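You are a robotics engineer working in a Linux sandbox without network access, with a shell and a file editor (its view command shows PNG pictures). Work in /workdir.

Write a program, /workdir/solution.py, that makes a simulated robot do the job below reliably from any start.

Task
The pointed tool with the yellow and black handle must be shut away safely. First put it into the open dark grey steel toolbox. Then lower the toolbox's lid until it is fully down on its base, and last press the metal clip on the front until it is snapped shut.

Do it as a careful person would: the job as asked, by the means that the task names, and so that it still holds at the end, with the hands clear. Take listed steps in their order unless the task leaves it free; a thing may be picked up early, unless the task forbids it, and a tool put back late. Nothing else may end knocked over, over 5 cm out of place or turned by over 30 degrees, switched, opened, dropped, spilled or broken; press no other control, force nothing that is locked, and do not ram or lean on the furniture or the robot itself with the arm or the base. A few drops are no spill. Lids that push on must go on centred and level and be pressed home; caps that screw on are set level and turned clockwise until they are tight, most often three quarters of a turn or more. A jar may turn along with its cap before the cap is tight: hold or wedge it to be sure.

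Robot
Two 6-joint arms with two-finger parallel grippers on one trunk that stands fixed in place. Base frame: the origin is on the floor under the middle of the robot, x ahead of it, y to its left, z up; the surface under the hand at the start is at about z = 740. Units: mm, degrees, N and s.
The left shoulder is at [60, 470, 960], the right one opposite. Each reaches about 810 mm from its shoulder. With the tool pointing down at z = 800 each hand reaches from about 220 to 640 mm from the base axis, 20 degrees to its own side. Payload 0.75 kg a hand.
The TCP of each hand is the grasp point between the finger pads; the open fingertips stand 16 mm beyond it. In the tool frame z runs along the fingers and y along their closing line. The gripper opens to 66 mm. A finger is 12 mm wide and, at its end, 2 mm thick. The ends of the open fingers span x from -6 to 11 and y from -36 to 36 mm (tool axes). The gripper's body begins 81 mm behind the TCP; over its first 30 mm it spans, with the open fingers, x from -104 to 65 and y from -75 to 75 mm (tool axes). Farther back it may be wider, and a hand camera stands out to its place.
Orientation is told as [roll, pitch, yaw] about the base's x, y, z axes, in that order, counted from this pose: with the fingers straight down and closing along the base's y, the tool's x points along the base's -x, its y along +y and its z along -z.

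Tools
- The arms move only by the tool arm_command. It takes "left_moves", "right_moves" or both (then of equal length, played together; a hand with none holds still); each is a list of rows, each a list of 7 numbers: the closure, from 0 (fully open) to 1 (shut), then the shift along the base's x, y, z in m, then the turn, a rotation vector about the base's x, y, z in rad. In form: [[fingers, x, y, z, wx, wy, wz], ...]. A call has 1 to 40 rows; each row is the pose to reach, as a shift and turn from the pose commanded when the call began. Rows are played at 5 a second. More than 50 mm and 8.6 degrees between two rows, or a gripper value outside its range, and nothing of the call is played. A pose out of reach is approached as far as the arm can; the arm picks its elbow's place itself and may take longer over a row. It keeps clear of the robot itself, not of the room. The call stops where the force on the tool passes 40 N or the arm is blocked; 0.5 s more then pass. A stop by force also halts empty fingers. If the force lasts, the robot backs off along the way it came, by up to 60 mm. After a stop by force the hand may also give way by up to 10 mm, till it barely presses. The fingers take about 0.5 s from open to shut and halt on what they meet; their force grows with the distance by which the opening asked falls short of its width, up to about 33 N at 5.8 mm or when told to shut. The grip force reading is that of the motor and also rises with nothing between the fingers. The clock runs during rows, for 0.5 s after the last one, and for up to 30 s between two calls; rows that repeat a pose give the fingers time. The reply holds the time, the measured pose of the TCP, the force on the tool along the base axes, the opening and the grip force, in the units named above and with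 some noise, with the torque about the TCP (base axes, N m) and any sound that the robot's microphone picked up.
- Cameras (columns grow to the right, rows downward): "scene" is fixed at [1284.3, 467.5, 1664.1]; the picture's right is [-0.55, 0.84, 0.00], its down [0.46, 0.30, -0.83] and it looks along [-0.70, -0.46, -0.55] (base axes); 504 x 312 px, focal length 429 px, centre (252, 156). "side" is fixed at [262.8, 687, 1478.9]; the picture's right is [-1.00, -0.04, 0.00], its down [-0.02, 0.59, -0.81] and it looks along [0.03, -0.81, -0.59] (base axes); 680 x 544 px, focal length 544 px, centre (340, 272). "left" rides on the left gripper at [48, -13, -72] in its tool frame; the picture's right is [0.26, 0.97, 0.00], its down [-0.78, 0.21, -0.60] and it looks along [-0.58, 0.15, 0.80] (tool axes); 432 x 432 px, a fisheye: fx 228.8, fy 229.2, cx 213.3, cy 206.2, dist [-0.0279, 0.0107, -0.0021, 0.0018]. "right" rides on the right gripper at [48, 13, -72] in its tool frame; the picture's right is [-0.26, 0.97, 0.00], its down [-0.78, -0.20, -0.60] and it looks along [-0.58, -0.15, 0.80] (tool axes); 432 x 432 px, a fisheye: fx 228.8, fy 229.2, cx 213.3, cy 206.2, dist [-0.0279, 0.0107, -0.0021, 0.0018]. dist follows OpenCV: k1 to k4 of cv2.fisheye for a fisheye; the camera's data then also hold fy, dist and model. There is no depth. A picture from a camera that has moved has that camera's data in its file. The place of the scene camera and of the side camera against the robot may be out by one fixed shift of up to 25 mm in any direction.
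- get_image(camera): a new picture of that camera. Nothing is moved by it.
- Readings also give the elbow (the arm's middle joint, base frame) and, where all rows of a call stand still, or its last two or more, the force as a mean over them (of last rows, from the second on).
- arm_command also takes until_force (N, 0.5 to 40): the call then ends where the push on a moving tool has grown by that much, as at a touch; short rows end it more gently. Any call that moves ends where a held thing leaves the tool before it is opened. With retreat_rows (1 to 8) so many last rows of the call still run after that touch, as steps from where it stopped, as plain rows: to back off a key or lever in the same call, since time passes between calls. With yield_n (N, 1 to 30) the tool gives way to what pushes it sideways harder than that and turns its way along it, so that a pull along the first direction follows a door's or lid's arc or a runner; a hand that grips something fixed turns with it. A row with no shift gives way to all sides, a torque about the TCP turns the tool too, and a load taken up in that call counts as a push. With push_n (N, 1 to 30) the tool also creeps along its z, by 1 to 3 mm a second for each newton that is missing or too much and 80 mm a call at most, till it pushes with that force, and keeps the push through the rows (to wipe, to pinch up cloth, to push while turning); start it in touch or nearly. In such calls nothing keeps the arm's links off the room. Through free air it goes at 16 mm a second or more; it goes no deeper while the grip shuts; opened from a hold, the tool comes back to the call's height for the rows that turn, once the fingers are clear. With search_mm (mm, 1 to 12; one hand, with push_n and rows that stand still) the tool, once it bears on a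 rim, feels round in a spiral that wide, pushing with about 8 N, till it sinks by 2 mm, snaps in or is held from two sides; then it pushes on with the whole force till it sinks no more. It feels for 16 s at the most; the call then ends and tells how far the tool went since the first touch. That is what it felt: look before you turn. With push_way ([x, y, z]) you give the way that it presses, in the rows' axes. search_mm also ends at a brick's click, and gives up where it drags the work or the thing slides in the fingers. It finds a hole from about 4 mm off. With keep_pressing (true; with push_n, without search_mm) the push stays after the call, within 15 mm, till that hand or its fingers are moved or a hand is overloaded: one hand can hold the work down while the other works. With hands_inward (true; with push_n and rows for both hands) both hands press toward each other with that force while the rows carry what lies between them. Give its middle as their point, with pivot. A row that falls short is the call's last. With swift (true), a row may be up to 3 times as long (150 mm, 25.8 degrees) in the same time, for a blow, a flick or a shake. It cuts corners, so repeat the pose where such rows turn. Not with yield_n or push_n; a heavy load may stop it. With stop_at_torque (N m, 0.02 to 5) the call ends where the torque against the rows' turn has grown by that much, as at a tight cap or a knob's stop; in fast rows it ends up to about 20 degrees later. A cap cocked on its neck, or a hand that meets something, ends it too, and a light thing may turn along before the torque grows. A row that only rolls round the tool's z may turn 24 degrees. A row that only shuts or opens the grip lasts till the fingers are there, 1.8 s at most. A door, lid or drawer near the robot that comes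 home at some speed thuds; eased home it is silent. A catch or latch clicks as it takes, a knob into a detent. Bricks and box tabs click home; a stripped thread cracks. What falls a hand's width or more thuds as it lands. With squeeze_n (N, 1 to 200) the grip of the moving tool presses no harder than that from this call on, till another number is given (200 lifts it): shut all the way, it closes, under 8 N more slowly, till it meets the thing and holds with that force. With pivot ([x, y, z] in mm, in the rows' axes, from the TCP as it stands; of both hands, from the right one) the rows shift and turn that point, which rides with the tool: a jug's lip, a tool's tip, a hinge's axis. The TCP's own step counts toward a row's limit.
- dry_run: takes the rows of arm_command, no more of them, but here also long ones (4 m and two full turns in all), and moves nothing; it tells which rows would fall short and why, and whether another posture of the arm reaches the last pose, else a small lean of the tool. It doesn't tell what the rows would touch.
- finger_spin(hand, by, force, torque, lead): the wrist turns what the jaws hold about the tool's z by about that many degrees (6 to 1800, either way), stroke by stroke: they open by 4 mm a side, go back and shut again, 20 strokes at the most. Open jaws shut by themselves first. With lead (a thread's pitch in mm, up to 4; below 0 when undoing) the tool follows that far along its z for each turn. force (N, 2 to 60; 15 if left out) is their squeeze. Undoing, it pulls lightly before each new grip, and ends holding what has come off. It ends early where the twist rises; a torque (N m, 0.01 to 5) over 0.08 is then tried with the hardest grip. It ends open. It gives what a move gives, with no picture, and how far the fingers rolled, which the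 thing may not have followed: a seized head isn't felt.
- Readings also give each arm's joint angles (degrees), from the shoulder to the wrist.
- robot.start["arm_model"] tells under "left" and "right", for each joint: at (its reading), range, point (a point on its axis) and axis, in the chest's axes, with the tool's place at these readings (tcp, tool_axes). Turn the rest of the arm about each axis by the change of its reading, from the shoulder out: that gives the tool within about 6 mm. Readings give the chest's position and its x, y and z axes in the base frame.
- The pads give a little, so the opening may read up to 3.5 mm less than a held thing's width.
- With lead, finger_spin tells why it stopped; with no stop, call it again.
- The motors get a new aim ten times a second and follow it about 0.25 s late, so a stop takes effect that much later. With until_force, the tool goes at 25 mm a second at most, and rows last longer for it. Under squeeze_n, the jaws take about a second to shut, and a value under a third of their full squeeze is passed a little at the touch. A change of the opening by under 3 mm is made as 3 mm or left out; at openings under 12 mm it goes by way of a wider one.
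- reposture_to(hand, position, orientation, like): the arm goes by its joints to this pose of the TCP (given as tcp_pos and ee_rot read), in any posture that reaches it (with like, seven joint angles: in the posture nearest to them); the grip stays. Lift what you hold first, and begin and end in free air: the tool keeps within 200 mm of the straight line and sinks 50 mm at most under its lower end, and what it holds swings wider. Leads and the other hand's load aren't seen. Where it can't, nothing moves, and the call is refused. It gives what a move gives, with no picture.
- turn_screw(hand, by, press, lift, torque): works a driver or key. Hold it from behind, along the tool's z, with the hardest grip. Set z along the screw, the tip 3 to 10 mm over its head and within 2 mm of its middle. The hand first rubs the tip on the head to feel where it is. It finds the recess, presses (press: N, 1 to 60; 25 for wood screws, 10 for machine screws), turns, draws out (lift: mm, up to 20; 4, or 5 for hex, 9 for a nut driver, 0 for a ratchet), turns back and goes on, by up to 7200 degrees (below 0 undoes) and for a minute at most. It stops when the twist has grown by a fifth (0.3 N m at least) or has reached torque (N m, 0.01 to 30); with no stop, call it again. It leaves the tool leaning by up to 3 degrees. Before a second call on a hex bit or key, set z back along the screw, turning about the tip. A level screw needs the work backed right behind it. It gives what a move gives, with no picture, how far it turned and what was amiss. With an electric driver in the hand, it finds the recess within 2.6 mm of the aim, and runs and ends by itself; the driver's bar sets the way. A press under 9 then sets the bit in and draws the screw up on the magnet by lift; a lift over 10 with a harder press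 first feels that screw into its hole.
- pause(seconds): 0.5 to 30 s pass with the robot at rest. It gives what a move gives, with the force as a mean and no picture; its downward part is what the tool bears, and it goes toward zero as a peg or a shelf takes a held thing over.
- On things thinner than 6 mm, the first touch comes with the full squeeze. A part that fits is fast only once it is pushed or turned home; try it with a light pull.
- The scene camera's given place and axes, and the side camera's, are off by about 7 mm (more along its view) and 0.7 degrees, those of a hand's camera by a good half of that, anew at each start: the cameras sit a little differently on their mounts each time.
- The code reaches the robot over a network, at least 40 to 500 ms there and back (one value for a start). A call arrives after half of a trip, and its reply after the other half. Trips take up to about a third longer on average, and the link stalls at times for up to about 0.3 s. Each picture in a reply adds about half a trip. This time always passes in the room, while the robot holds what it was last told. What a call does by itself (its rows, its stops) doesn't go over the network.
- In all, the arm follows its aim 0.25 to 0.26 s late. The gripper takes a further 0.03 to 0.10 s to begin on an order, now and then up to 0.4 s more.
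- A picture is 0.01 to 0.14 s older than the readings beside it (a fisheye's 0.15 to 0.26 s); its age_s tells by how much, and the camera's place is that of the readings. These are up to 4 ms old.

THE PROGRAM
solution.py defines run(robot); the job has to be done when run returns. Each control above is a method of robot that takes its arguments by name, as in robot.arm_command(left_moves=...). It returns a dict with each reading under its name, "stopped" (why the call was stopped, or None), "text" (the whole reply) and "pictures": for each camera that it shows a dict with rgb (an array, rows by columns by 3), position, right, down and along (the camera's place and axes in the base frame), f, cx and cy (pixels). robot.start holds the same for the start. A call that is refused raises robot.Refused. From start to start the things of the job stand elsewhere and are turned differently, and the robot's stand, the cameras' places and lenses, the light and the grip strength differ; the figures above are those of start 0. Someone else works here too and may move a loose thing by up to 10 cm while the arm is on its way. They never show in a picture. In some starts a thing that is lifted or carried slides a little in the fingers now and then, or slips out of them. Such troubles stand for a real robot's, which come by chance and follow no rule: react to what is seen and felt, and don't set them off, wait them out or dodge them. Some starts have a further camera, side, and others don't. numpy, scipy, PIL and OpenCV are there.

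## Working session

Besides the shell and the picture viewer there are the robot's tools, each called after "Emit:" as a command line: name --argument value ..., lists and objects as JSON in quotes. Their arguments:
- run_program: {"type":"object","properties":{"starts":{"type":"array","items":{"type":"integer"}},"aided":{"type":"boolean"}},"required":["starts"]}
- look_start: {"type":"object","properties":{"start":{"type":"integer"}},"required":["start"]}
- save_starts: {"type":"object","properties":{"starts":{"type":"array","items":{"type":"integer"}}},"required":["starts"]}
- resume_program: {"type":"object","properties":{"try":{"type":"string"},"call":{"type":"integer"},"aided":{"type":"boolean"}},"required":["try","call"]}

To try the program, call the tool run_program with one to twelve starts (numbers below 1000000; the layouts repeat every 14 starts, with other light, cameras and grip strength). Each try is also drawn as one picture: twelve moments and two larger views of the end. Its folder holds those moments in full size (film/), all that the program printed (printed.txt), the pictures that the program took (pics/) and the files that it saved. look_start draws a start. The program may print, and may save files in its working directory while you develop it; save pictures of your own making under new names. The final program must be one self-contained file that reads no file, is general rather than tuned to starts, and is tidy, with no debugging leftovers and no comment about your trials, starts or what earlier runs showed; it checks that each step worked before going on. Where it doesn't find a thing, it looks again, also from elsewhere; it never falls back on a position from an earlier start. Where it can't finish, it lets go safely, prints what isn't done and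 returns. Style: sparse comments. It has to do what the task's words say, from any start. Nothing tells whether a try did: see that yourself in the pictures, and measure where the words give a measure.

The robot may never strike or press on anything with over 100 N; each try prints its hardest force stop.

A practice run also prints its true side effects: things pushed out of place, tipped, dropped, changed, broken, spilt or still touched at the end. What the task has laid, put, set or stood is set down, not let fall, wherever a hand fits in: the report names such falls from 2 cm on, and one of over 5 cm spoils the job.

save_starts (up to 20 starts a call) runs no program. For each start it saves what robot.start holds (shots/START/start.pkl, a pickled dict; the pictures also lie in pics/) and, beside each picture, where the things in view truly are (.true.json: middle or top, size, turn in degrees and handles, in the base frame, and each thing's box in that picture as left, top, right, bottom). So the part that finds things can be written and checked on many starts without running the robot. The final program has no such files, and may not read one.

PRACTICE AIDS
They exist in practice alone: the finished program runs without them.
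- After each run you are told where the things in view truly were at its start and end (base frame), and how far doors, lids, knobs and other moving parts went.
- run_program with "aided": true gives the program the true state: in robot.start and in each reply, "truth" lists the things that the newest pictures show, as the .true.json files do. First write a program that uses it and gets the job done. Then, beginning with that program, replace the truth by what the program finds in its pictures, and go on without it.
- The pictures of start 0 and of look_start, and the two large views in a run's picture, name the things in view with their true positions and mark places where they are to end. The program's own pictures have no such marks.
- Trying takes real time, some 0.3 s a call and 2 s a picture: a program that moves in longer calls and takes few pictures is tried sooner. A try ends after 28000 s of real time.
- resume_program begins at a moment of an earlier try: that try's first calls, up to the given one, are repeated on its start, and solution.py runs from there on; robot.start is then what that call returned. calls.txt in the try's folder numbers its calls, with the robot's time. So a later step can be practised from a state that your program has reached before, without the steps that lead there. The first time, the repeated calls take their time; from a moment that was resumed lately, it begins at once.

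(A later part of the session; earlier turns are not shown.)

```bash
cd /workdir && cat src/c_arm.py
```

```text
# ---------------------------------------------------------------- the arms

CAMERA_BODY = block((20, 66), (-35, 35), (-112, -58))
TABLE_TOP = faces(block((-900, 1500), (-1500, 1500), (0, TABLE)))
PLATFORM = faces(block((-400, 185), (-700, 700), (0, 835)))


def skin(gap):
    """Points all over the hand, in the tool frame."""
    parts = hand_parts(gap) + [CAMERA_BODY]
    lines = [pair for corners in parts for pair in itertools.combinations(corners, 2)]
    return np.vstack(parts + [along_lines(lines, 28)[0]])


def clearance(points, solids):
    return min((points @ planes[:, :3].T + planes[:, 3]).max(1).min() for planes in solids)


def over(value, limit, scale):
    return (np.maximum(value - limit, 0) / scale) ** 2


def tip_depth(R, gap):
    """How far the lowest corner of the fingertips lies under the TCP."""
    return -(block((-6, 11), (-gap / 2 - 2, gap / 2 + 2), (16,)) @ R[2]).min()


def backed(pose, by):
    return pose[0] - by * pose[1][:, 2], pose[1]


def raised(pose, by):
    return pose[0] + by * UP, pose[1]


class Arm:
    JOINTS = [0, 1, 3, 4, 5, 6]

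    def __init__(self, robot, name):
        self.robot, self.name = robot, name
        model = robot.start["arm_model"][name]
        chest = np.array(robot.start["chest position"])
        self.zero, self.limits = rad(model["at"])[self.JOINTS], rad(model["range"])[self.JOINTS]
        self.pivots = np.array(model["point"])[self.JOINTS] + chest
        self.axes = unit(np.array(model["axis"])[self.JOINTS])
        self.zero_pose = np.array(model["tcp"]) + chest, frame(model["tool_axes"][2], model["tool_axes"][0])
        self.shoulder = self.pivots[1]
        self.side = np.sign(self.shoulder[1])
        self.other = None
        self.box = None  # the toolbox as it lies against this arm's readings
        self.tilt = np.eye(3)  # turns the orientation that is read into the true one
        self.tool = None  # middle and direction of the held tool, in the tool frame
        self.mount, self.mount_score = np.zeros(3), 0.45
        self.wound = np.zeros(3)  # how far the command lies beyond a hand that leans on something
        self.heard = ""
        self.read(robot.start)
        self.grip = float(np.clip(1 - self.gap / 66, 0, 1))
        view = View(robot.start["pictures"][name])
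        self.camera = (view.eye - self.p) @ self.R, view.axes @ self.R

    def read(self, reply):
        self.p = np.array(reply[self.name + "_tcp_pos"], float)
        self.R = Rotation.from_euler("xyz", reply[self.name + "_ee_rot"], degrees=True).as_matrix() @ DOWN
        self.q = rad(reply[self.name + "_joint angles"])[self.JOINTS]
        self.gap = reply[self.name + "_finger_gap"]
        self.force = np.array(reply[self.name + "_contact_force"], float)

    @property
    def pose(self):
        return self.p, self.R

    def forward(self, q):
        R, shift, pivots, axes = np.eye(3), np.zeros(3), [], []
        for pivot, axis, turn in zip(self.pivots, self.axes, rot(self.axes * (q - self.zero)[:, None])):
            pivots.append(R @ pivot + shift)
            axes.append(R @ axis)
            shift, R = shift + R @ (pivot - turn @ pivot), R @ turn
        return R @ self.zero_pose[0] + shift, R @ self.zero_pose[1], np.array(pivots), np.array(axes)

    def stretch(self, pose):
        return norm(backed(pose, 200)[0] - self.shoulder)

    def posture(self, pose, q=None):
        """Joint angles for a pose, or None."""
        if self.stretch(pose) > 602:
            return None
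        q = np.r_[self.q[0], rad([10, 90]), self.q[3:]] if q is None else q
        for _ in range(50):
            p, R, pivots, axes = self.forward(q)
            miss = np.r_[pose[0] - p, 200 * rotvec(pose[1] @ R.T)]
            if norm(miss) < 2:
                if q[4] < 0:
                    q = np.r_[q[:3], q[3] + np.pi, -q[4], q[5] + np.pi]
                q = (q + np.pi) % (2 * np.pi) - np.pi
                fine = (q > self.limits[:, 0] + 0.03).all() and (q < self.limits[:, 1] - 0.03).all() and q[4] > 0.2
                return q if fine else None
            J = np.vstack([np.cross(axes, p - pivots).T, 200 * axes.T])
            step = np.linalg.solve(J.T @ J + 100 * np.eye(6), J.T @ miss)
            q = q + step * min(1, 0.5 / np.abs(step).max())
        return None

    def strain(self, pose):
        """A cost that grows toward the end of the reach and toward the joints' limits."""
        q = self.posture(pose)
        if q is None:
            return np.inf
        room = np.degrees(min((q - self.limits[:, 0]).min(), (self.limits[:, 1] - q).min(), q[4] - 0.2))
        return over(self.stretch(pose), 500, 25) + over(25, room, 8)

    def solids(self):
        parts = [corners @ self.R.T + self.p for corners in hand_parts(self.gap) + [CAMERA_BODY]]
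        joints = self.forward(self.q)[2][[1, 2, 4]]
        cube = block(*[(-30, 30)] * 3)
        parts += [np.vstack([a + cube, b + cube]) for a, b in zip(joints, joints[1:])]
        return [faces(corners) for corners in parts]

    def route(self, pose):
        """Poses that lead to the given one through free air."""
        goal = self.posture(pose)
        if goal is None:
            raise Failed(f"the {self.name} arm cannot reach where it has to go")
        solids = [TABLE_TOP, PLATFORM, *self.box.obstacles(), *self.other.solids()]
        points = skin(66 if self.tool is None else self.gap)
        if self.tool is not None:
            points = np.vstack([points, self.tool[0] + np.linspace(-55, TIP, 9)[:, None] * self.tool[1]])
        shares = np.linspace(0, 1, 17)[1:-1]
        ends = [clearance(points @ R.T + p, solids) for p, R in (self.pose, pose)]
        wanted = np.minimum(45, np.minimum(ends[0] + 150 * shares, ends[1] + 150 * shares[::-1]) - 10)
        turns = [self.forward(self.q + (goal - self.q) * s)[1] for s in shares]
        inward = unit((self.shoulder - (self.p + pose[0]) / 2) * [1, 1, 0])
        best = -25, None
        for lift, draw in sorted(itertools.product((0, 50, 110, 180, -50), (0, 60, 130, -60)), key=norm):
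            poses, q, spare = [], self.q, 0
            for s, R, want in zip(shares, turns, wanted):
                p = self.p + (pose[0] - self.p) * s + np.sin(np.pi * s) ** 0.7 * (lift * UP + draw * inward)
                last, q = q, self.posture((p, R), q)
                if q is None or np.abs(q - last).max() > 0.8:
                    break
                poses.append((p, R))
                spare = min(spare, clearance(points @ R.T + p, solids) - want)
            else:
                if spare > best[0] and np.abs(q - goal).max() < 0.8:
                    best = spare, poses + [pose]
                    if spare == 0:
                        break
        if best[1] is None:
            raise Failed(f"the {self.name} arm finds no free way")
        return best[1]

    def move(self, *poses, grip=None, step=30, rest=2, **options):
        """Goes in straight lines through the poses. Tells whether the call ran to its end.

        Rows are taken from the measured pose, so the lead that the soft joints need is carried over.
        """
        self.grip = self.grip if grip is None else grip
        way = [self.pose]
        for p, R in poses:
            p0, R0 = way[-1]
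            turn = rotvec(R @ R0.T)
            n = int(max(norm(p - p0) / step, norm(turn) / rad(7))) + 1
            way += [(p0 + (p - p0) * i / n, rot(turn * i / n) @ R0) for i in range(1, n + 1)]
        way += [way[-1]] * rest
        for first in range(0, len(way) - 1, 40):
            (p0, R0), *part = way[first:first + 41]
            rows = [[self.grip, *((p - p0) / 1000).tolist(), *rotvec(R @ R0.T).tolist()] for p, R in part]
            reply = self.robot.arm_command(**{self.name + "_moves": rows}, **options)
            self.read(reply)
            self.other.read(reply)
            self.heard += " ".join(line for line in reply["text"].splitlines() if line.startswith("heard"))
            for arm in (self, self.other):
                if arm.tool is not None and arm.gap < 12:
                    arm.tool = None
                    raise Failed("the tool slipped out of the fingers")
            if reply["stopped"]:
                self.wound = self.other.wound = np.zeros(3)
                return False
        return True

    def settle(self, pose, within=3, tries=3):
        for _ in range(tries):
            if norm(self.p - pose[0]) < within and norm(rotvec(pose[1] @ self.R.T)) < rad(within / 2 + 0.5):
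                break
            self.move(pose, step=12)
        return norm(self.p - pose[0])

    def go(self, pose, within=4, **options):
        self.move(pose, **options)
        if self.settle(pose, within) > 25:
            raise Failed(f"the {self.name} arm is held up")

    def travel(self, pose, within=10, grip=None):
        for _ in range(3):
            self.move(*self.route(pose), grip=grip, step=36)
            if norm(self.p - pose[0]) < 45:
                return self.go(pose, within) if norm(self.p - pose[0]) > within else None
        raise Failed(f"the {self.name} arm is held up")

    def fingers(self, grip, squeeze=200):
        self.move(grip=grip, rest=6, squeeze_n=squeeze)

    def bear_down(self, force, most):
        """Sinks in short steps till the hand presses with that force. Tells whether it does."""
        lowest = self.p[2] - most
        for _ in range(16):
            step = min(6, 1.5 + (force - self.force[2]) / 2)
            if self.force[2] > force or self.p[2] < lowest or not self.move(raised(self.pose, -step), step=4):
                break
        return self.force[2] > force

    def lean(self, place, force):
        """Pushes level at a place, by asking for as much more as the arm gives: little outward, much sideways."""
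        outward = (self.p - self.shoulder) * [1, 1, 0]
        gives = np.array([0.5 * unit(outward), np.cross(UP, outward) / 340])
        goal = place + gives.T @ gives @ force
        through = self.move((goal - self.wound, self.R), step=140, swift=True)
        self.wound = (goal - self.p) * through
        return through

    def withdraw(self):
        """Lets go of anything but the tool and backs out of where the hand works."""
        if self.wound.any():
            self.move((self.p - 0.7 * self.wound, self.R))
            self.wound = np.zeros(3)
        if self.tool is None and self.grip > 0.4 and self.gap > 14:
            self.fingers(0.2)
        self.move(raised(self.pose, 110) if self.p[2] < TABLE + 120 else backed(self.pose, 80), step=20)

    def look(self):
        picture = self.robot.get_image(camera=self.name)["pictures"][self.name]
        view = View(picture)
        self.R = rot(rotvec(view.axes.T @ self.camera[1]))
        self.p = view.eye - self.R @ self.camera[0]
        hand = self.p, self.R, self.gap
        if self.gap > 60 and self.mount_score < 0.95:
            mount, score = fit_mount(View(picture, hand))
            if score > self.mount_score:
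                self.mount, self.mount_score = mount, score
        return View(picture, hand, self.mount)

    def sight_box(self, doubt=12, lids=None):
        """Looks, and lays this arm's box on the picture. Gives the view, set right, and whether the box fits."""
        view = self.look()
        guesses = [Toolbox(self.box.origin, self.box.yaw, lid, self.box.latch) for lid in lids or [self.box.lid]]
        box, tilt, score = max((refit_box(view, guess, doubt) for guess in guesses), key=lambda fit: fit[2])
        fits = score > 0.27
        if fits:
            self.box, self.tilt = box, tilt
        self.other.box.lid = self.box.lid
        view.turn(self.tilt)
        return view, fits

    def aim(self, p, R):
        """The pose to ask for, so that the hand stands as given in the box frame."""
        return self.box.world(p), self.tilt.T @ self.box.R @ R

    def pointing_at(self, target, back, side=None):
        """A pose that aims the fingers at a point from above, leaning as the reach needs."""
        outward = unit((target - self.shoulder) * [1, 1, 0])
        upright = frame(-UP, -outward if side is None else side)
        options = []
        for lean in range(0, 61, 10):
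            pose = backed((target, rot(np.cross(outward, UP) * rad(lean)) @ upright), back)
            options.append(((lean / 15) ** 2, [pose], pose))
        return self.choose(options, "where it has to go")

    def easiest(self, options):
        """Of options (cost, poses, choice), the least sum of cost and strain, and its choice."""
        best = np.inf, None
        for cost, poses, choice in sorted(options, key=lambda option: option[0]):
            if cost + over(max(map(self.stretch, poses)), 500, 25) < best[0]:
                cost += max(map(self.strain, poses))
                if cost < best[0]:
                    best = cost, choice
        return best

    def choose(self, options, what):
        choice = self.easiest(options)[1]
        if choice is None:
            raise Failed(f"the {self.name} arm cannot reach {what}")
        return choice

    def hold(self, middle, axis):
        self.tool = (middle - self.p) @ self.R * [1, 0, 1], unit(axis @ self.R * [1, 0, 1])

    def check_hold(self):
        """Measures how the tool lies in the fingers."""
        view = self.look()
        seen = find_tool(view, held(self.pose, *self.tool))
        if seen is not None:
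            self.hold(seen[0], seen[1] * np.sign(seen[1] @ self.R @ self.tool[1]))

    def grasp(self, middle, axis):
        self.fingers(1.0)
        if not 16 < self.gap < 27:
            self.fingers(0.2)
            raise Failed(f"the {self.name} hand missed the tool")
        self.hold(middle, axis)

    def release(self, grip):
        self.tool = None
        self.fingers(grip)

    def laying(self, way, roll=0, pitch=0):
        """The hand's orientation, from above, in which the held tool points this level way."""
        return rot(way * rad(roll)) @ astride(way, -UP) @ rot(LEFT * rad(pitch)) @ astride(self.tool[1], UP).T

    def lay(self, pose):
        """Lowers the tool from just above the pose, lets go and lifts the fingers off it."""
        for _ in range(3):
            if self.force[2] > 11 or self.p[2] < pose[0][2] + 5 or not self.move(pose, step=5):
                break
        if self.p[2] > pose[0][2] + 18:
            raise Failed("something is in the way of the tool")
        self.release(0.45)
        self.move(raised(self.pose, 35), step=10, rest=0)
```

```bash
cd /workdir && cat src/a_geom.py src/b_view.py
```

```text
import contextlib
import itertools

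import cv2
import numpy as np
from scipy.optimize import least_squares
from scipy.spatial import ConvexHull
from scipy.spatial.transform import Rotation

TABLE = 740.0
AHEAD, LEFT, UP = np.eye(3)
DOWN = np.diag([-1.0, 1.0, -1.0])
rad = np.radians
norm = np.linalg.norm


class Failed(Exception):
    pass


# ---------------------------------------------------------------- geometry

def unit(v):
    return np.asarray(v, float) / norm(v, axis=-1, keepdims=True)


def rot(v):
    return Rotation.from_rotvec(v).as_matrix()


def rotvec(R):
    return Rotation.from_matrix(R).as_rotvec()


def frame(z, x):
    """Hand orientation with the fingers along z and the camera's side toward x."""
    z = unit(z)
    y = unit(np.cross(z, x))
    return np.column_stack([np.cross(y, z), y, z])


def astride(axis, z):
    """Hand orientation with the camera's side along axis and the fingers about along z."""
    y = unit(np.cross(z, axis))
    return np.column_stack([axis, y, np.cross(axis, y)])


def block(xs, ys, zs):
    return np.array(list(itertools.product(xs, ys, zs)), float)


def faces(corners):
    return np.unique(ConvexHull(corners).equations.round(5), axis=0)


def hidden(points, eye, solids, grow=-1.0):
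    """Which points a convex solid hides from the eye."""
    out = np.zeros(len(points), bool)
    for planes in solids:
        a = points @ planes[:, :3].T + planes[:, 3] - grow
        b = planes[:, :3] @ eye + planes[:, 3] - grow
        t = a / np.where(np.abs(a - b) < 1e-9, 1e-9, a - b)
        enter = np.where(a > 0, np.where(b > 0, 2, t), 0).max(1)
        leave = np.where(b > 0, t, 1).min(1)
        out |= enter < leave
    return out


def hand_parts(gap):
    """Corners of the gripper's convex parts in the tool frame."""
    parts = [block((-32, 26), (-75, 75), (-115, -81)), block((-104, -30), (-28, 28), (-135, -81)),
             block((-35, 35), (-35, 35), (-230, -111))]
    for side in (-1, 1):
        inner = gap / 2
        finger = np.vstack([block((-6, 11), (inner, inner + 2), (16,)),
                            block((-21, 22), (inner + 3, inner + 38), (-48, -81))])
        parts.append(finger * [1, side, 1])
    return parts


# Toolbox frame: origin under its middle, x from the front to the hinge, y to the left, z up.
HALF_X, HALF_Y, RIM, WALL = 105.0, 230.0, 135.0, 4.0
LID_OPEN, LATCH_OPEN = 105.0, 70.0
LID_PROFILE = [(0, 0), (210, 0), (210, 22), (165, 55), (45, 55), (0, 22)]
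LATCH_Y, LATCH_HALF = -66.0, 18.0


def on_lid(out, y, up, angle):
    c, s = np.cos(rad(angle)), np.sin(rad(angle))
    return np.array([HALF_X - out * c + up * s, y, RIM + 1 + out * s + up * c])


def on_latch(out, y, front, angle):
    c, s = np.cos(rad(angle)), np.sin(rad(angle))
    return np.array([-HALF_X - 3 - out * s - front * c, LATCH_Y + y, 60 + out * c - front * s])


def loop(corners):
    return list(zip(corners, list(corners[1:]) + [corners[0]]))


def along_lines(lines, step):
    points, ways = [], []
    for a, b in np.array(lines, float):
        n = max(2, int(norm(b - a) / step))
        points.append(a + (b - a) * ((np.arange(n) + 0.5) / n)[:, None])
        ways.append(np.tile(unit(b - a), (n, 1)))
    return np.vstack(points), np.vstack(ways)


def latch_lines(angle):
    w = LATCH_HALF
    plate = [(on_latch(0, y, 8, angle), on_latch(89, y, 8, angle)) for y in (-w, w)]
    return plate + loop([on_latch(91, y, f, angle) for y, f in ((-w, -2), (w, -2), (w, 18), (-w, 18))])


class Toolbox:
    def __init__(self, origin, yaw, lid=LID_OPEN, latch=LATCH_OPEN):
        self.origin, self.yaw, self.lid, self.latch = np.array(origin, float), yaw, lid, latch
        self.R = rot(UP * yaw)

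    def moved(self, shift, turn=0.0):
        return Toolbox(self.origin + shift, self.yaw + turn, self.lid, self.latch)

    def world(self, p):
        return np.asarray(p, float) @ self.R.T + self.origin

    def local(self, p):
        return (np.asarray(p, float) - self.origin) @ self.R

    def parts(self):
        X, Y, Z = (-HALF_X, HALF_X), (-HALF_Y, HALF_Y), (0, RIM)
        parts = [block(X, Y, (0, WALL))]
        for s in (-1, 1):
            parts.append(block((s * HALF_X, s * (HALF_X - WALL)), Y, Z))
            parts.append(block(X, (s * HALF_Y, s * (HALF_Y - WALL)), Z))
        parts.append(np.array([on_lid(out, y, up, self.lid) for out, up in LID_PROFILE for y in Y]))
        latch = block((0, 94), (-LATCH_HALF, LATCH_HALF), (5, 11))
        return parts + [np.array([on_latch(*p, self.latch) for p in latch])]

    def solids(self):
        return [faces(corners) for corners in self.parts()]

    def obstacles(self):
        base = block((-HALF_X, HALF_X), (-HALF_Y, HALF_Y), (0, RIM))
        handle = [on_lid(*p, self.lid) for p in block((95, 115), (-65, 65), (55, 92))]
        return [faces(self.world(corners)) for corners in [base, handle, *self.parts()[-2:]]]

    def outline(self, eye, step):
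        """Points on the edges that show from the eye, and the edges' directions, in the box frame."""
        X, Y = HALF_X, HALF_Y
        plan = np.array([(-X, -Y), (-X, Y), (X, Y), (X, -Y)])
        lines = [((*p, 0), (*p, RIM)) for p in plan]
        lines += loop([(*p, 0) for p in plan]) + loop([(*p, RIM) for p in plan])
        lines += loop([(*(p - np.sign(p) * WALL), WALL) for p in plan])
        ends = [[on_lid(out, y, up, self.lid) for out, up in LID_PROFILE] for y in (-Y, Y)]
        lines += loop(ends[0]) + loop(ends[1]) + list(zip(*ends))[1:]
        small = loop([(-X, y, z) for y, z in ((-152, 7), (-28, 7), (-28, 27), (-152, 27))])
        small += latch_lines(self.latch)
        points, ways = (np.vstack(v) for v in zip(along_lines(lines, step), along_lines(small, step / 2)))
        shown = ~hidden(points, self.local(eye), self.solids())
        return points[shown], ways[shown]


# ---------------------------------------------------------------- pictures

def disc(radius):
    return cv2.getStructuringElement(cv2.MORPH_ELLIPSE, (2 * radius + 1,) * 2)


def widened(image, spread):
    return cv2.GaussianBlur(cv2.dilate(image, disc(spread)), (0, 0), 0.7 * spread) if spread else image


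class View:
    """A picture with its camera; for a hand camera also the hand's pose and opening."""
    BINS = 12

    def __init__(self, picture, hand=None, mount=(0, 0, 0)):
        self.rgb = np.asarray(picture["rgb"])
        self.eye = np.array(picture["position"], float)
        self.axes = np.array([picture[k] for k in ("right", "down", "along")], float)
        self.f = np.array([picture["f"], picture.get("fy", picture["f"])])
        self.centre = np.array([picture["cx"], picture["cy"]]) - 0.5
        self.bend = picture["dist"] if picture.get("model") == "fisheye" else None
        self.hand = hand
        if hand is not None:
            self.eye += hand[1] @ mount
        self.size = np.array(self.rgb.shape[1::-1])
        self._edges = {}

    def turn(self, tilt):
        """Turns the hand and its camera about the TCP."""
        p, R, gap = self.hand
        self.eye, self.axes, self.hand = p + tilt @ (self.eye - p), self.axes @ tilt.T, (p, tilt @ R, gap)

    def _stretch(self, angle):
        return 1 + np.polyval([*self.bend[::-1], 0], angle ** 2)

    def pixels(self, points):
        q = (points - self.eye) @ self.axes.T
        if self.bend is None:
            return self.centre + self.f * q[..., :2] / np.maximum(q[..., 2:], 1)
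        r = norm(q[..., :2], axis=-1, keepdims=True) + 1e-9
        angle = np.arctan2(r, q[..., 2:])
        return self.centre + self.f * q[..., :2] / r * angle * self._stretch(angle)

    def rays(self, pixels):
        xy = (np.asarray(pixels, float) - self.centre) / self.f
        r = norm(xy, axis=-1, keepdims=True) + 1e-9
        angle = np.arctan(r) if self.bend is None else r
        if self.bend is not None:
            for _ in range(6):
                angle = r / self._stretch(angle)
        return np.concatenate([xy / r * np.sin(angle), np.cos(angle)], -1) @ self.axes

    def sees(self, points):
        px = self.pixels(points)
        ok = ((px > 2) & (px < self.size - 3)).all(-1)
        if self.hand is not None:
            p, R, gap = self.hand
            ok &= norm((px - self.centre) / self.f, axis=-1) < 0.98
            ok &= ~hidden((points - p) @ R, (self.eye - p) @ R, [faces(c) for c in hand_parts(gap)], 3)
        return ok

    def edges(self, spread=0):
        """Edge strength from 0 to 1 for each direction of the edge's normal."""
        if spread not in self._edges:
            if spread:
                maps = [widened(m, spread) for m in self.edges()]
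            else:
                r, g, b = cv2.split(np.log(cv2.GaussianBlur(self.rgb.astype(np.float32), (0, 0), 0.8) + 20))
                tones = cv2.merge([(r + g + b) / 3, r - g, 0.7 * (g - b)])
                gx, gy = (cv2.Sobel(tones, -1, *d, scale=0.125) for d in ((1, 0), (0, 1)))
                angles = np.arange(self.BINS) * np.pi / self.BINS
                slope = [np.sqrt(cv2.GaussianBlur(((gx * np.cos(a) + gy * np.sin(a)) ** 2).sum(2), (0, 0), 0.7))
                         for a in angles]
                maps = []
                for i, across in enumerate(slope):
                    lengthwise = slope[i - self.BINS // 2]
                    maps.append(np.maximum(across - 1.5 * lengthwise, 0) / (across + 0.025))
            self._edges[spread] = np.array(maps, np.float32)
        return self._edges[spread]

    def trace(self, points, ways):
        """Pixels of edge points, their normals in the picture and the normals' bins."""
        px = self.pixels(points)
        way = self.pixels(points + ways) - px
        angle = np.arctan2(way[..., 0], -way[..., 1])
        bins = np.rint(angle / np.pi * self.BINS).astype(int) % self.BINS
        return px, np.stack([np.cos(angle), np.sin(angle)], -1), bins

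    def edge_at(self, px, bins, spread=0):
        at = np.clip(px, 0, self.size - 1.001)
        x, y = at[..., 0].astype(int), at[..., 1].astype(int)
        u, v = at[..., 0] - x, at[..., 1] - y
        m = self.edges(spread)
        value = ((m[bins, y, x] * (1 - u) + m[bins, y, x + 1] * u) * (1 - v)
                 + (m[bins, y + 1, x] * (1 - u) + m[bins, y + 1, x + 1] * u) * v)
        return value * (at == px).all(-1)

    def match(self, points, ways, spread=0):
        px, _, bins = self.trace(points, ways)
        return self.edge_at(px, bins, spread).mean(-1)


# ---------------------------------------------------------------- finding the toolbox

CELL = 5.0


def displaced(points, ways, pivot, move):
    """Turns by move[3:] about the pivot and shifts by move[:3]; move may be a batch."""
    R = np.swapaxes(rot(move[..., 3:]), -1, -2)
    return (points - pivot) @ R + pivot + move[..., None, :3], ways @ R


def shown_edges(view, box, pivot, move, step):
    back = rot(-move[3:])
    points, ways = box.outline(back @ (view.eye - pivot - move[:3]) + pivot, step)
    points, ways = box.world(points), ways @ box.R.T
    ok = view.sees(displaced(points, ways, pivot, move)[0])
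    return points[ok], ways[ok]


def snap(view, points, ways, pivot, move, sigma):
    """Pulls the model's edges onto the picture's."""
    for reach in (6, 4, 3, 2, 2):
        px, normals, bins = view.trace(*displaced(points, ways, pivot, move))
        steps = np.arange(-reach, reach + 0.1, 0.5)
        found = view.edge_at(px[:, None] + normals[:, None] * steps[:, None], bins[:, None])
        weight = found ** 4 * np.exp(-(steps / reach) ** 2)
        near = np.abs(steps - steps[weight.argmax(1)][:, None]) <= 1.5
        offset = (weight * near) @ steps / ((weight * near).sum(1) + 1e-9)
        trust = (found * near).max(1) ** 2
        nudged = view.pixels(displaced(points, ways, pivot, move + 0.01 * np.diag(sigma))[0])
        J = (((nudged - px) * normals).sum(-1) / 0.01).T
        change = np.zeros(6)
        for _ in range(5):
            w = trust / (1 + ((offset - J @ change) / (0.3 * reach)) ** 2) ** 2 / 2
            change = np.linalg.solve(J.T * w @ J + np.eye(6), J.T * w @ offset - move / sigma)
        move = move + change * sigma
    return move


def fit_box(view, box, pivot, sigma, samples):
    """The displacement, within about sigma, that lays the box model on the picture, and its score."""
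    random = np.random.default_rng(0)
    points, ways = shown_edges(view, box, pivot, np.zeros(6), 20)
    if len(points) < 25:
        return np.zeros(6), 0.0
    moves = np.zeros((1, 6))
    if samples:
        for spread, width, keep in ((6, 1.0, 100), (4, 0.3, 60), (2, 0.15, 40)):
            moves = moves[np.arange(samples) % len(moves)] + random.normal(size=(samples, 6)) * sigma * width
            score = view.match(*displaced(points, ways, pivot, moves), spread) - 0.002 * ((moves / sigma) ** 2).sum(1)
            moves = moves[np.argsort(-score)[:keep]]
        moves = moves[:36:3]
    points, ways = shown_edges(view, box, pivot, moves[0], 10)
    moves = np.array([snap(view, points, ways, pivot, m, sigma) for m in moves])
    score = view.match(*displaced(points, ways, pivot, moves)) - 0.002 * ((moves / sigma) ** 2).sum(1)
    move = moves[score.argmax()]
    points, ways = shown_edges(view, box, pivot, move, 6)
    move = snap(view, points, ways, pivot, move, sigma)
    return move, view.match(*displaced(points, ways, pivot, move))


def search_box(view, lid=LID_OPEN, latch=LATCH_OPEN):
    """Score and place of the toolbox, anywhere ahead of the robot."""
    places = block(np.arange(300, 720, 12), np.arange(-400, 330, 12), (TABLE,))
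    guesses = []
    for yaw in rad(np.arange(-75, 76, 4)):
        box = Toolbox(places.mean(0), yaw, lid, latch)
        points, ways = box.outline(view.eye, 30)
        score = view.match(places[:, None] + points @ box.R.T, ways @ box.R.T, 2)
        guesses.append((score.max(), places[score.argmax()], yaw))
    found = []
    for _, place, yaw in sorted(guesses, key=lambda g: -g[0])[:6]:
        box = Toolbox(place, yaw, lid, latch)
        move, score = fit_box(view, box, place + UP * RIM, np.r_[20, 20, 15, rad([0.8, 0.8, 3])], 300)
        found.append((score, box.moved(move[:3], move[5])))
    return max(found, key=lambda f: f[0])


def refit_box(view, box, doubt):
    """The box as it lies against this hand's readings, the hand's angular error, and the score."""
    move, score = fit_box(view, box, view.hand[0], np.r_[[doubt] * 3, rad([3.5] * 3)], 2500)
    tilt = rot(-move[3:])
    return box.moved(tilt @ move[:3]), tilt, score


def latch_angle(view, box):
    def score(angle):
        points, ways = along_lines(latch_lines(angle), 3)
        points = box.world(points)
        return view.match(points, ways @ box.R.T, 1)

    return max(np.arange(0.0, 90, 2), key=score)


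def floor_room(view, box):
    """For each cell of the box's floor, the signed distance to the things that lie there."""
    xs, ys = np.arange(-HALF_X, HALF_X, CELL), np.arange(-HALF_Y, HALF_Y, CELL)
    cells = block(xs + CELL / 2, ys + CELL / 2, (WALL + 2,))
    shown = view.sees(box.world(cells)) & ~hidden(cells, box.local(view.eye), box.solids(), 1.5)
    px = np.clip(np.rint(view.pixels(box.world(cells))), 0, view.size - 1).astype(int)
    tone = np.log(cv2.GaussianBlur(view.rgb.astype(np.float32), (0, 0), 1.0)[px[:, 1], px[:, 0]] + 20)
    tone = np.column_stack([tone.mean(1), tone - tone.mean(1, keepdims=True)])
    tone -= np.median(tone[shown], axis=0) if shown.any() else 0
    taken = shown & ((tone[:, 0] > 0.55) | (np.ptp(tone[:, 1:], axis=1) > 0.3))
    outside, inside = (cv2.distanceTransform(np.uint8(m).reshape(len(xs), -1), cv2.DIST_L2, 5) for m in (~taken, taken))
    room = (outside - inside) * CELL
    return np.where(shown.reshape(room.shape), room, np.minimum(room, 16))


# ---------------------------------------------------------------- finding the fingers

FINGER_EDGES = np.array([[(6.4, 0.3, 16), (-0.6, 0.3, 16)], [(-0.6, 0.3, 16), (-21.6, 5.6, -45.6)],
                         [(8.6, 3, 15.5), (18.1, 22.5, -30.8)], [(0.3, 2.6, -8.3), (-16.1, 7, -55.4)]])
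FINGER_HOLES = block((12.7, 0.8, -11.1), (7.9,), (-62.3,))


def fit_mount(view):
    """How far the hand's camera sits off its given place (tool axes), from the open fingers, and the score."""
    p, R, gap = view.hand
    edges, holes = (np.vstack([(part + LEFT * gap / 2) * [1, side, 1] for side in (1, -1)]) @ R.T + p
                    for part in (FINGER_EDGES, FINGER_HOLES))
    points, ways = along_lines(edges, 3)
    grey = np.log(view.rgb.astype(np.float32).mean(2) + 10)
    filled = cv2.morphologyEx(cv2.GaussianBlur(grey, (0, 0), 1.2), cv2.MORPH_CLOSE, disc(6))
    dark = cv2.GaussianBlur(filled - grey, (0, 0), 1.5).clip(0)
    dark /= dark + 0.25
    sigma = np.r_[5, 5, 5, rad([0.25] * 3)]
    random, moves = np.random.default_rng(0), np.zeros((1, 6))
    for spread, width, samples, keep in ((4, 1, 4000, 100), (2, 0.2, 2000, 50), (1, 0.08, 1000, 20), (0, 0.04, 500, 1)):
        moves = moves[np.arange(samples) % len(moves)] + random.normal(size=(samples, 6)) * sigma * width
        px = np.float32(view.pixels(displaced(holes, holes, view.eye, moves)[0]))
        score = (view.match(*displaced(points, 0.3 * ways, view.eye, moves), spread)
                 + 0.7 * cv2.remap(widened(dark, spread), px, None, cv2.INTER_LINEAR).mean(1)
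                 - 0.003 * ((moves / sigma) ** 2).sum(1))
        moves = moves[np.argsort(-score)[:keep]]
    return -moves[0, :3] @ R, score.max()


# ---------------------------------------------------------------- finding the tool

HANDLE_RADIUS, CAP_LENGTH, CAP_SPAN, TIP = 11.5, 18.0, 72.0, 105.0


def yellow_spots(view):
    """Direction and solid angle of each yellow patch."""
    r, g, b = cv2.split(cv2.GaussianBlur(view.rgb.astype(np.float32), (0, 0), 0.7))
    yellow = (np.minimum(r, g) - b - 0.5 * np.abs(r - g)) / (np.maximum(r, g) + 15)
    count, labels, stats, _ = cv2.connectedComponentsWithStats((yellow > 0.19).astype(np.uint8))
    spots = []
    for i in np.flatnonzero(stats[1:, cv2.CC_STAT_AREA] >= 6) + 1:
        ys, xs = np.nonzero(labels == i)
        peak = np.percentile(yellow[ys, xs], 85)
        if peak > 0.26:
            px = np.column_stack([xs, ys])[yellow[ys, xs] > 0.5 * peak]
            rays = view.rays(px)
            areas = norm(np.cross(view.rays(px + [1, 0]) - rays, view.rays(px + [0, 1]) - rays), axis=1)
            spots.append((unit(areas @ rays), areas.sum()))
    return spots


def cap_look(eye, centre, outward):
    """Direction and solid angle that a cap of the handle shows."""
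    across = frame(outward, outward[[1, 2, 0]] * [1, -1, 2] + 0.1)[:, :2]
    turn = np.linspace(0, 2 * np.pi, 32, endpoint=False)
    ring = np.column_stack([np.cos(turn), np.sin(turn)]) @ across.T
    points = centre + np.vstack([ring * HANDLE_RADIUS, outward * CAP_LENGTH / 2]) - eye
    facing = np.vstack([ring * 2 * CAP_LENGTH / len(turn), outward * HANDLE_RADIUS]) * np.pi * HANDLE_RADIUS
    areas = np.maximum(-(facing * points).sum(1), 0) / norm(points, axis=1) ** 3 + 1e-12
    return unit(areas @ unit(points)), areas.sum()


def lying(height, doubt):
    return lambda middle, axis: [(middle[2] - height) / doubt, axis[2] / 0.08]


def near(place, way, doubt, turn):
    return lambda middle, axis: [*(middle - place) / doubt, *np.cross(axis, way) / rad(turn)]


def held(hand, place, way):
    p, R = hand
    return lambda middle, axis: [*((middle - p) @ R - place) / [20, 1.5, 8], *np.cross(axis @ R, way) / rad([2, 15, 2])]


def find_tool(view, prior):
    """The handle that best fits the picture and the prior, as (middle, direction to the tip, cost), or None."""
    grey = cv2.GaussianBlur(view.rgb.astype(np.float32).max(2), (0, 0), 0.7)
    pixel = 1 / view.f[0]
    spots = [(ray, area, view.eye + ray * np.sqrt(430 / area)) for ray, area in yellow_spots(view)]
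    best = None
    for pair in itertools.combinations(spots, 2):
        (ray0, area0, at0), (ray1, area1, at1) = pair
        depth = CAP_SPAN / norm(ray0 - ray1)
        if not (0.06 < area0 / area1 < 16 and 0.3 < norm((at0 + at1) / 2 - view.eye) / depth < 2.5):
            continue
        slack = 0.6 * pixel + 0.6 / depth
        spread = 0.07 + 1.2 * pixel / np.sqrt(min(area0, area1))

        def misfit(x):
            axis = unit(x[3:])
            out = [[10 * (norm(x[3:]) - 1)], prior(x[:3], axis)]
            for (ray, area, _), side in zip(pair, (-1, 1)):
                seen, size = cap_look(view.eye, x[:3] + side * axis * CAP_SPAN / 2, side * axis)
                lack = np.log((np.sqrt(size) + pixel) ** 2 / area) / spread
                # Glare or a finger may take away part of a cap.
                out += [(seen - ray) / slack, [min(lack, np.arcsinh(lack))]]
            return np.concatenate(out)

        way = unit(ray1 - ray0) if norm(at1 - at0) > 130 else unit(at1 - at0)
        fit = least_squares(misfit, np.r_[(at0 + at1) / 2, way], x_scale=[20, 20, 20, 0.3, 0.3, 0.3], max_nfev=25)
        middle, axis = fit.x[:3], unit(fit.x[3:])
        facing = np.cross(axis, unit(np.cross(view.eye - middle, axis))) * HANDLE_RADIUS
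        line = view.pixels(middle + facing + np.array([-36, 36, -16, -8, 0, 8, 16])[:, None] * axis)
        tone = grey[tuple(np.clip(np.rint(line), 0, view.size - 1).astype(int).T[::-1])]
        dark = np.median(tone[2:]) / tone[:2].max()
        cost = 2 * fit.cost + (max(dark - 0.45, 0) / 0.08) ** 2
        if cost < (best[2] if best else 16):
            best = middle, axis * shaft_side(view, middle, axis), cost
    return best


def shaft_side(view, middle, axis):
    """1 if the shaft leaves the handle along axis, -1 if against it."""
    across = unit(np.cross(axis, middle - view.eye))
    scores = []
    for side in (1, -1):
        line = middle + side * np.linspace(52, 84, 12)[:, None] * axis
        scores.append(max(view.match(np.vstack([line + (s - 3) * across, line + (s + 3) * across]), axis)
                          for s in np.arange(-3, 3.1)))
    return 1 if scores[0] >= scores[1] else -1
```

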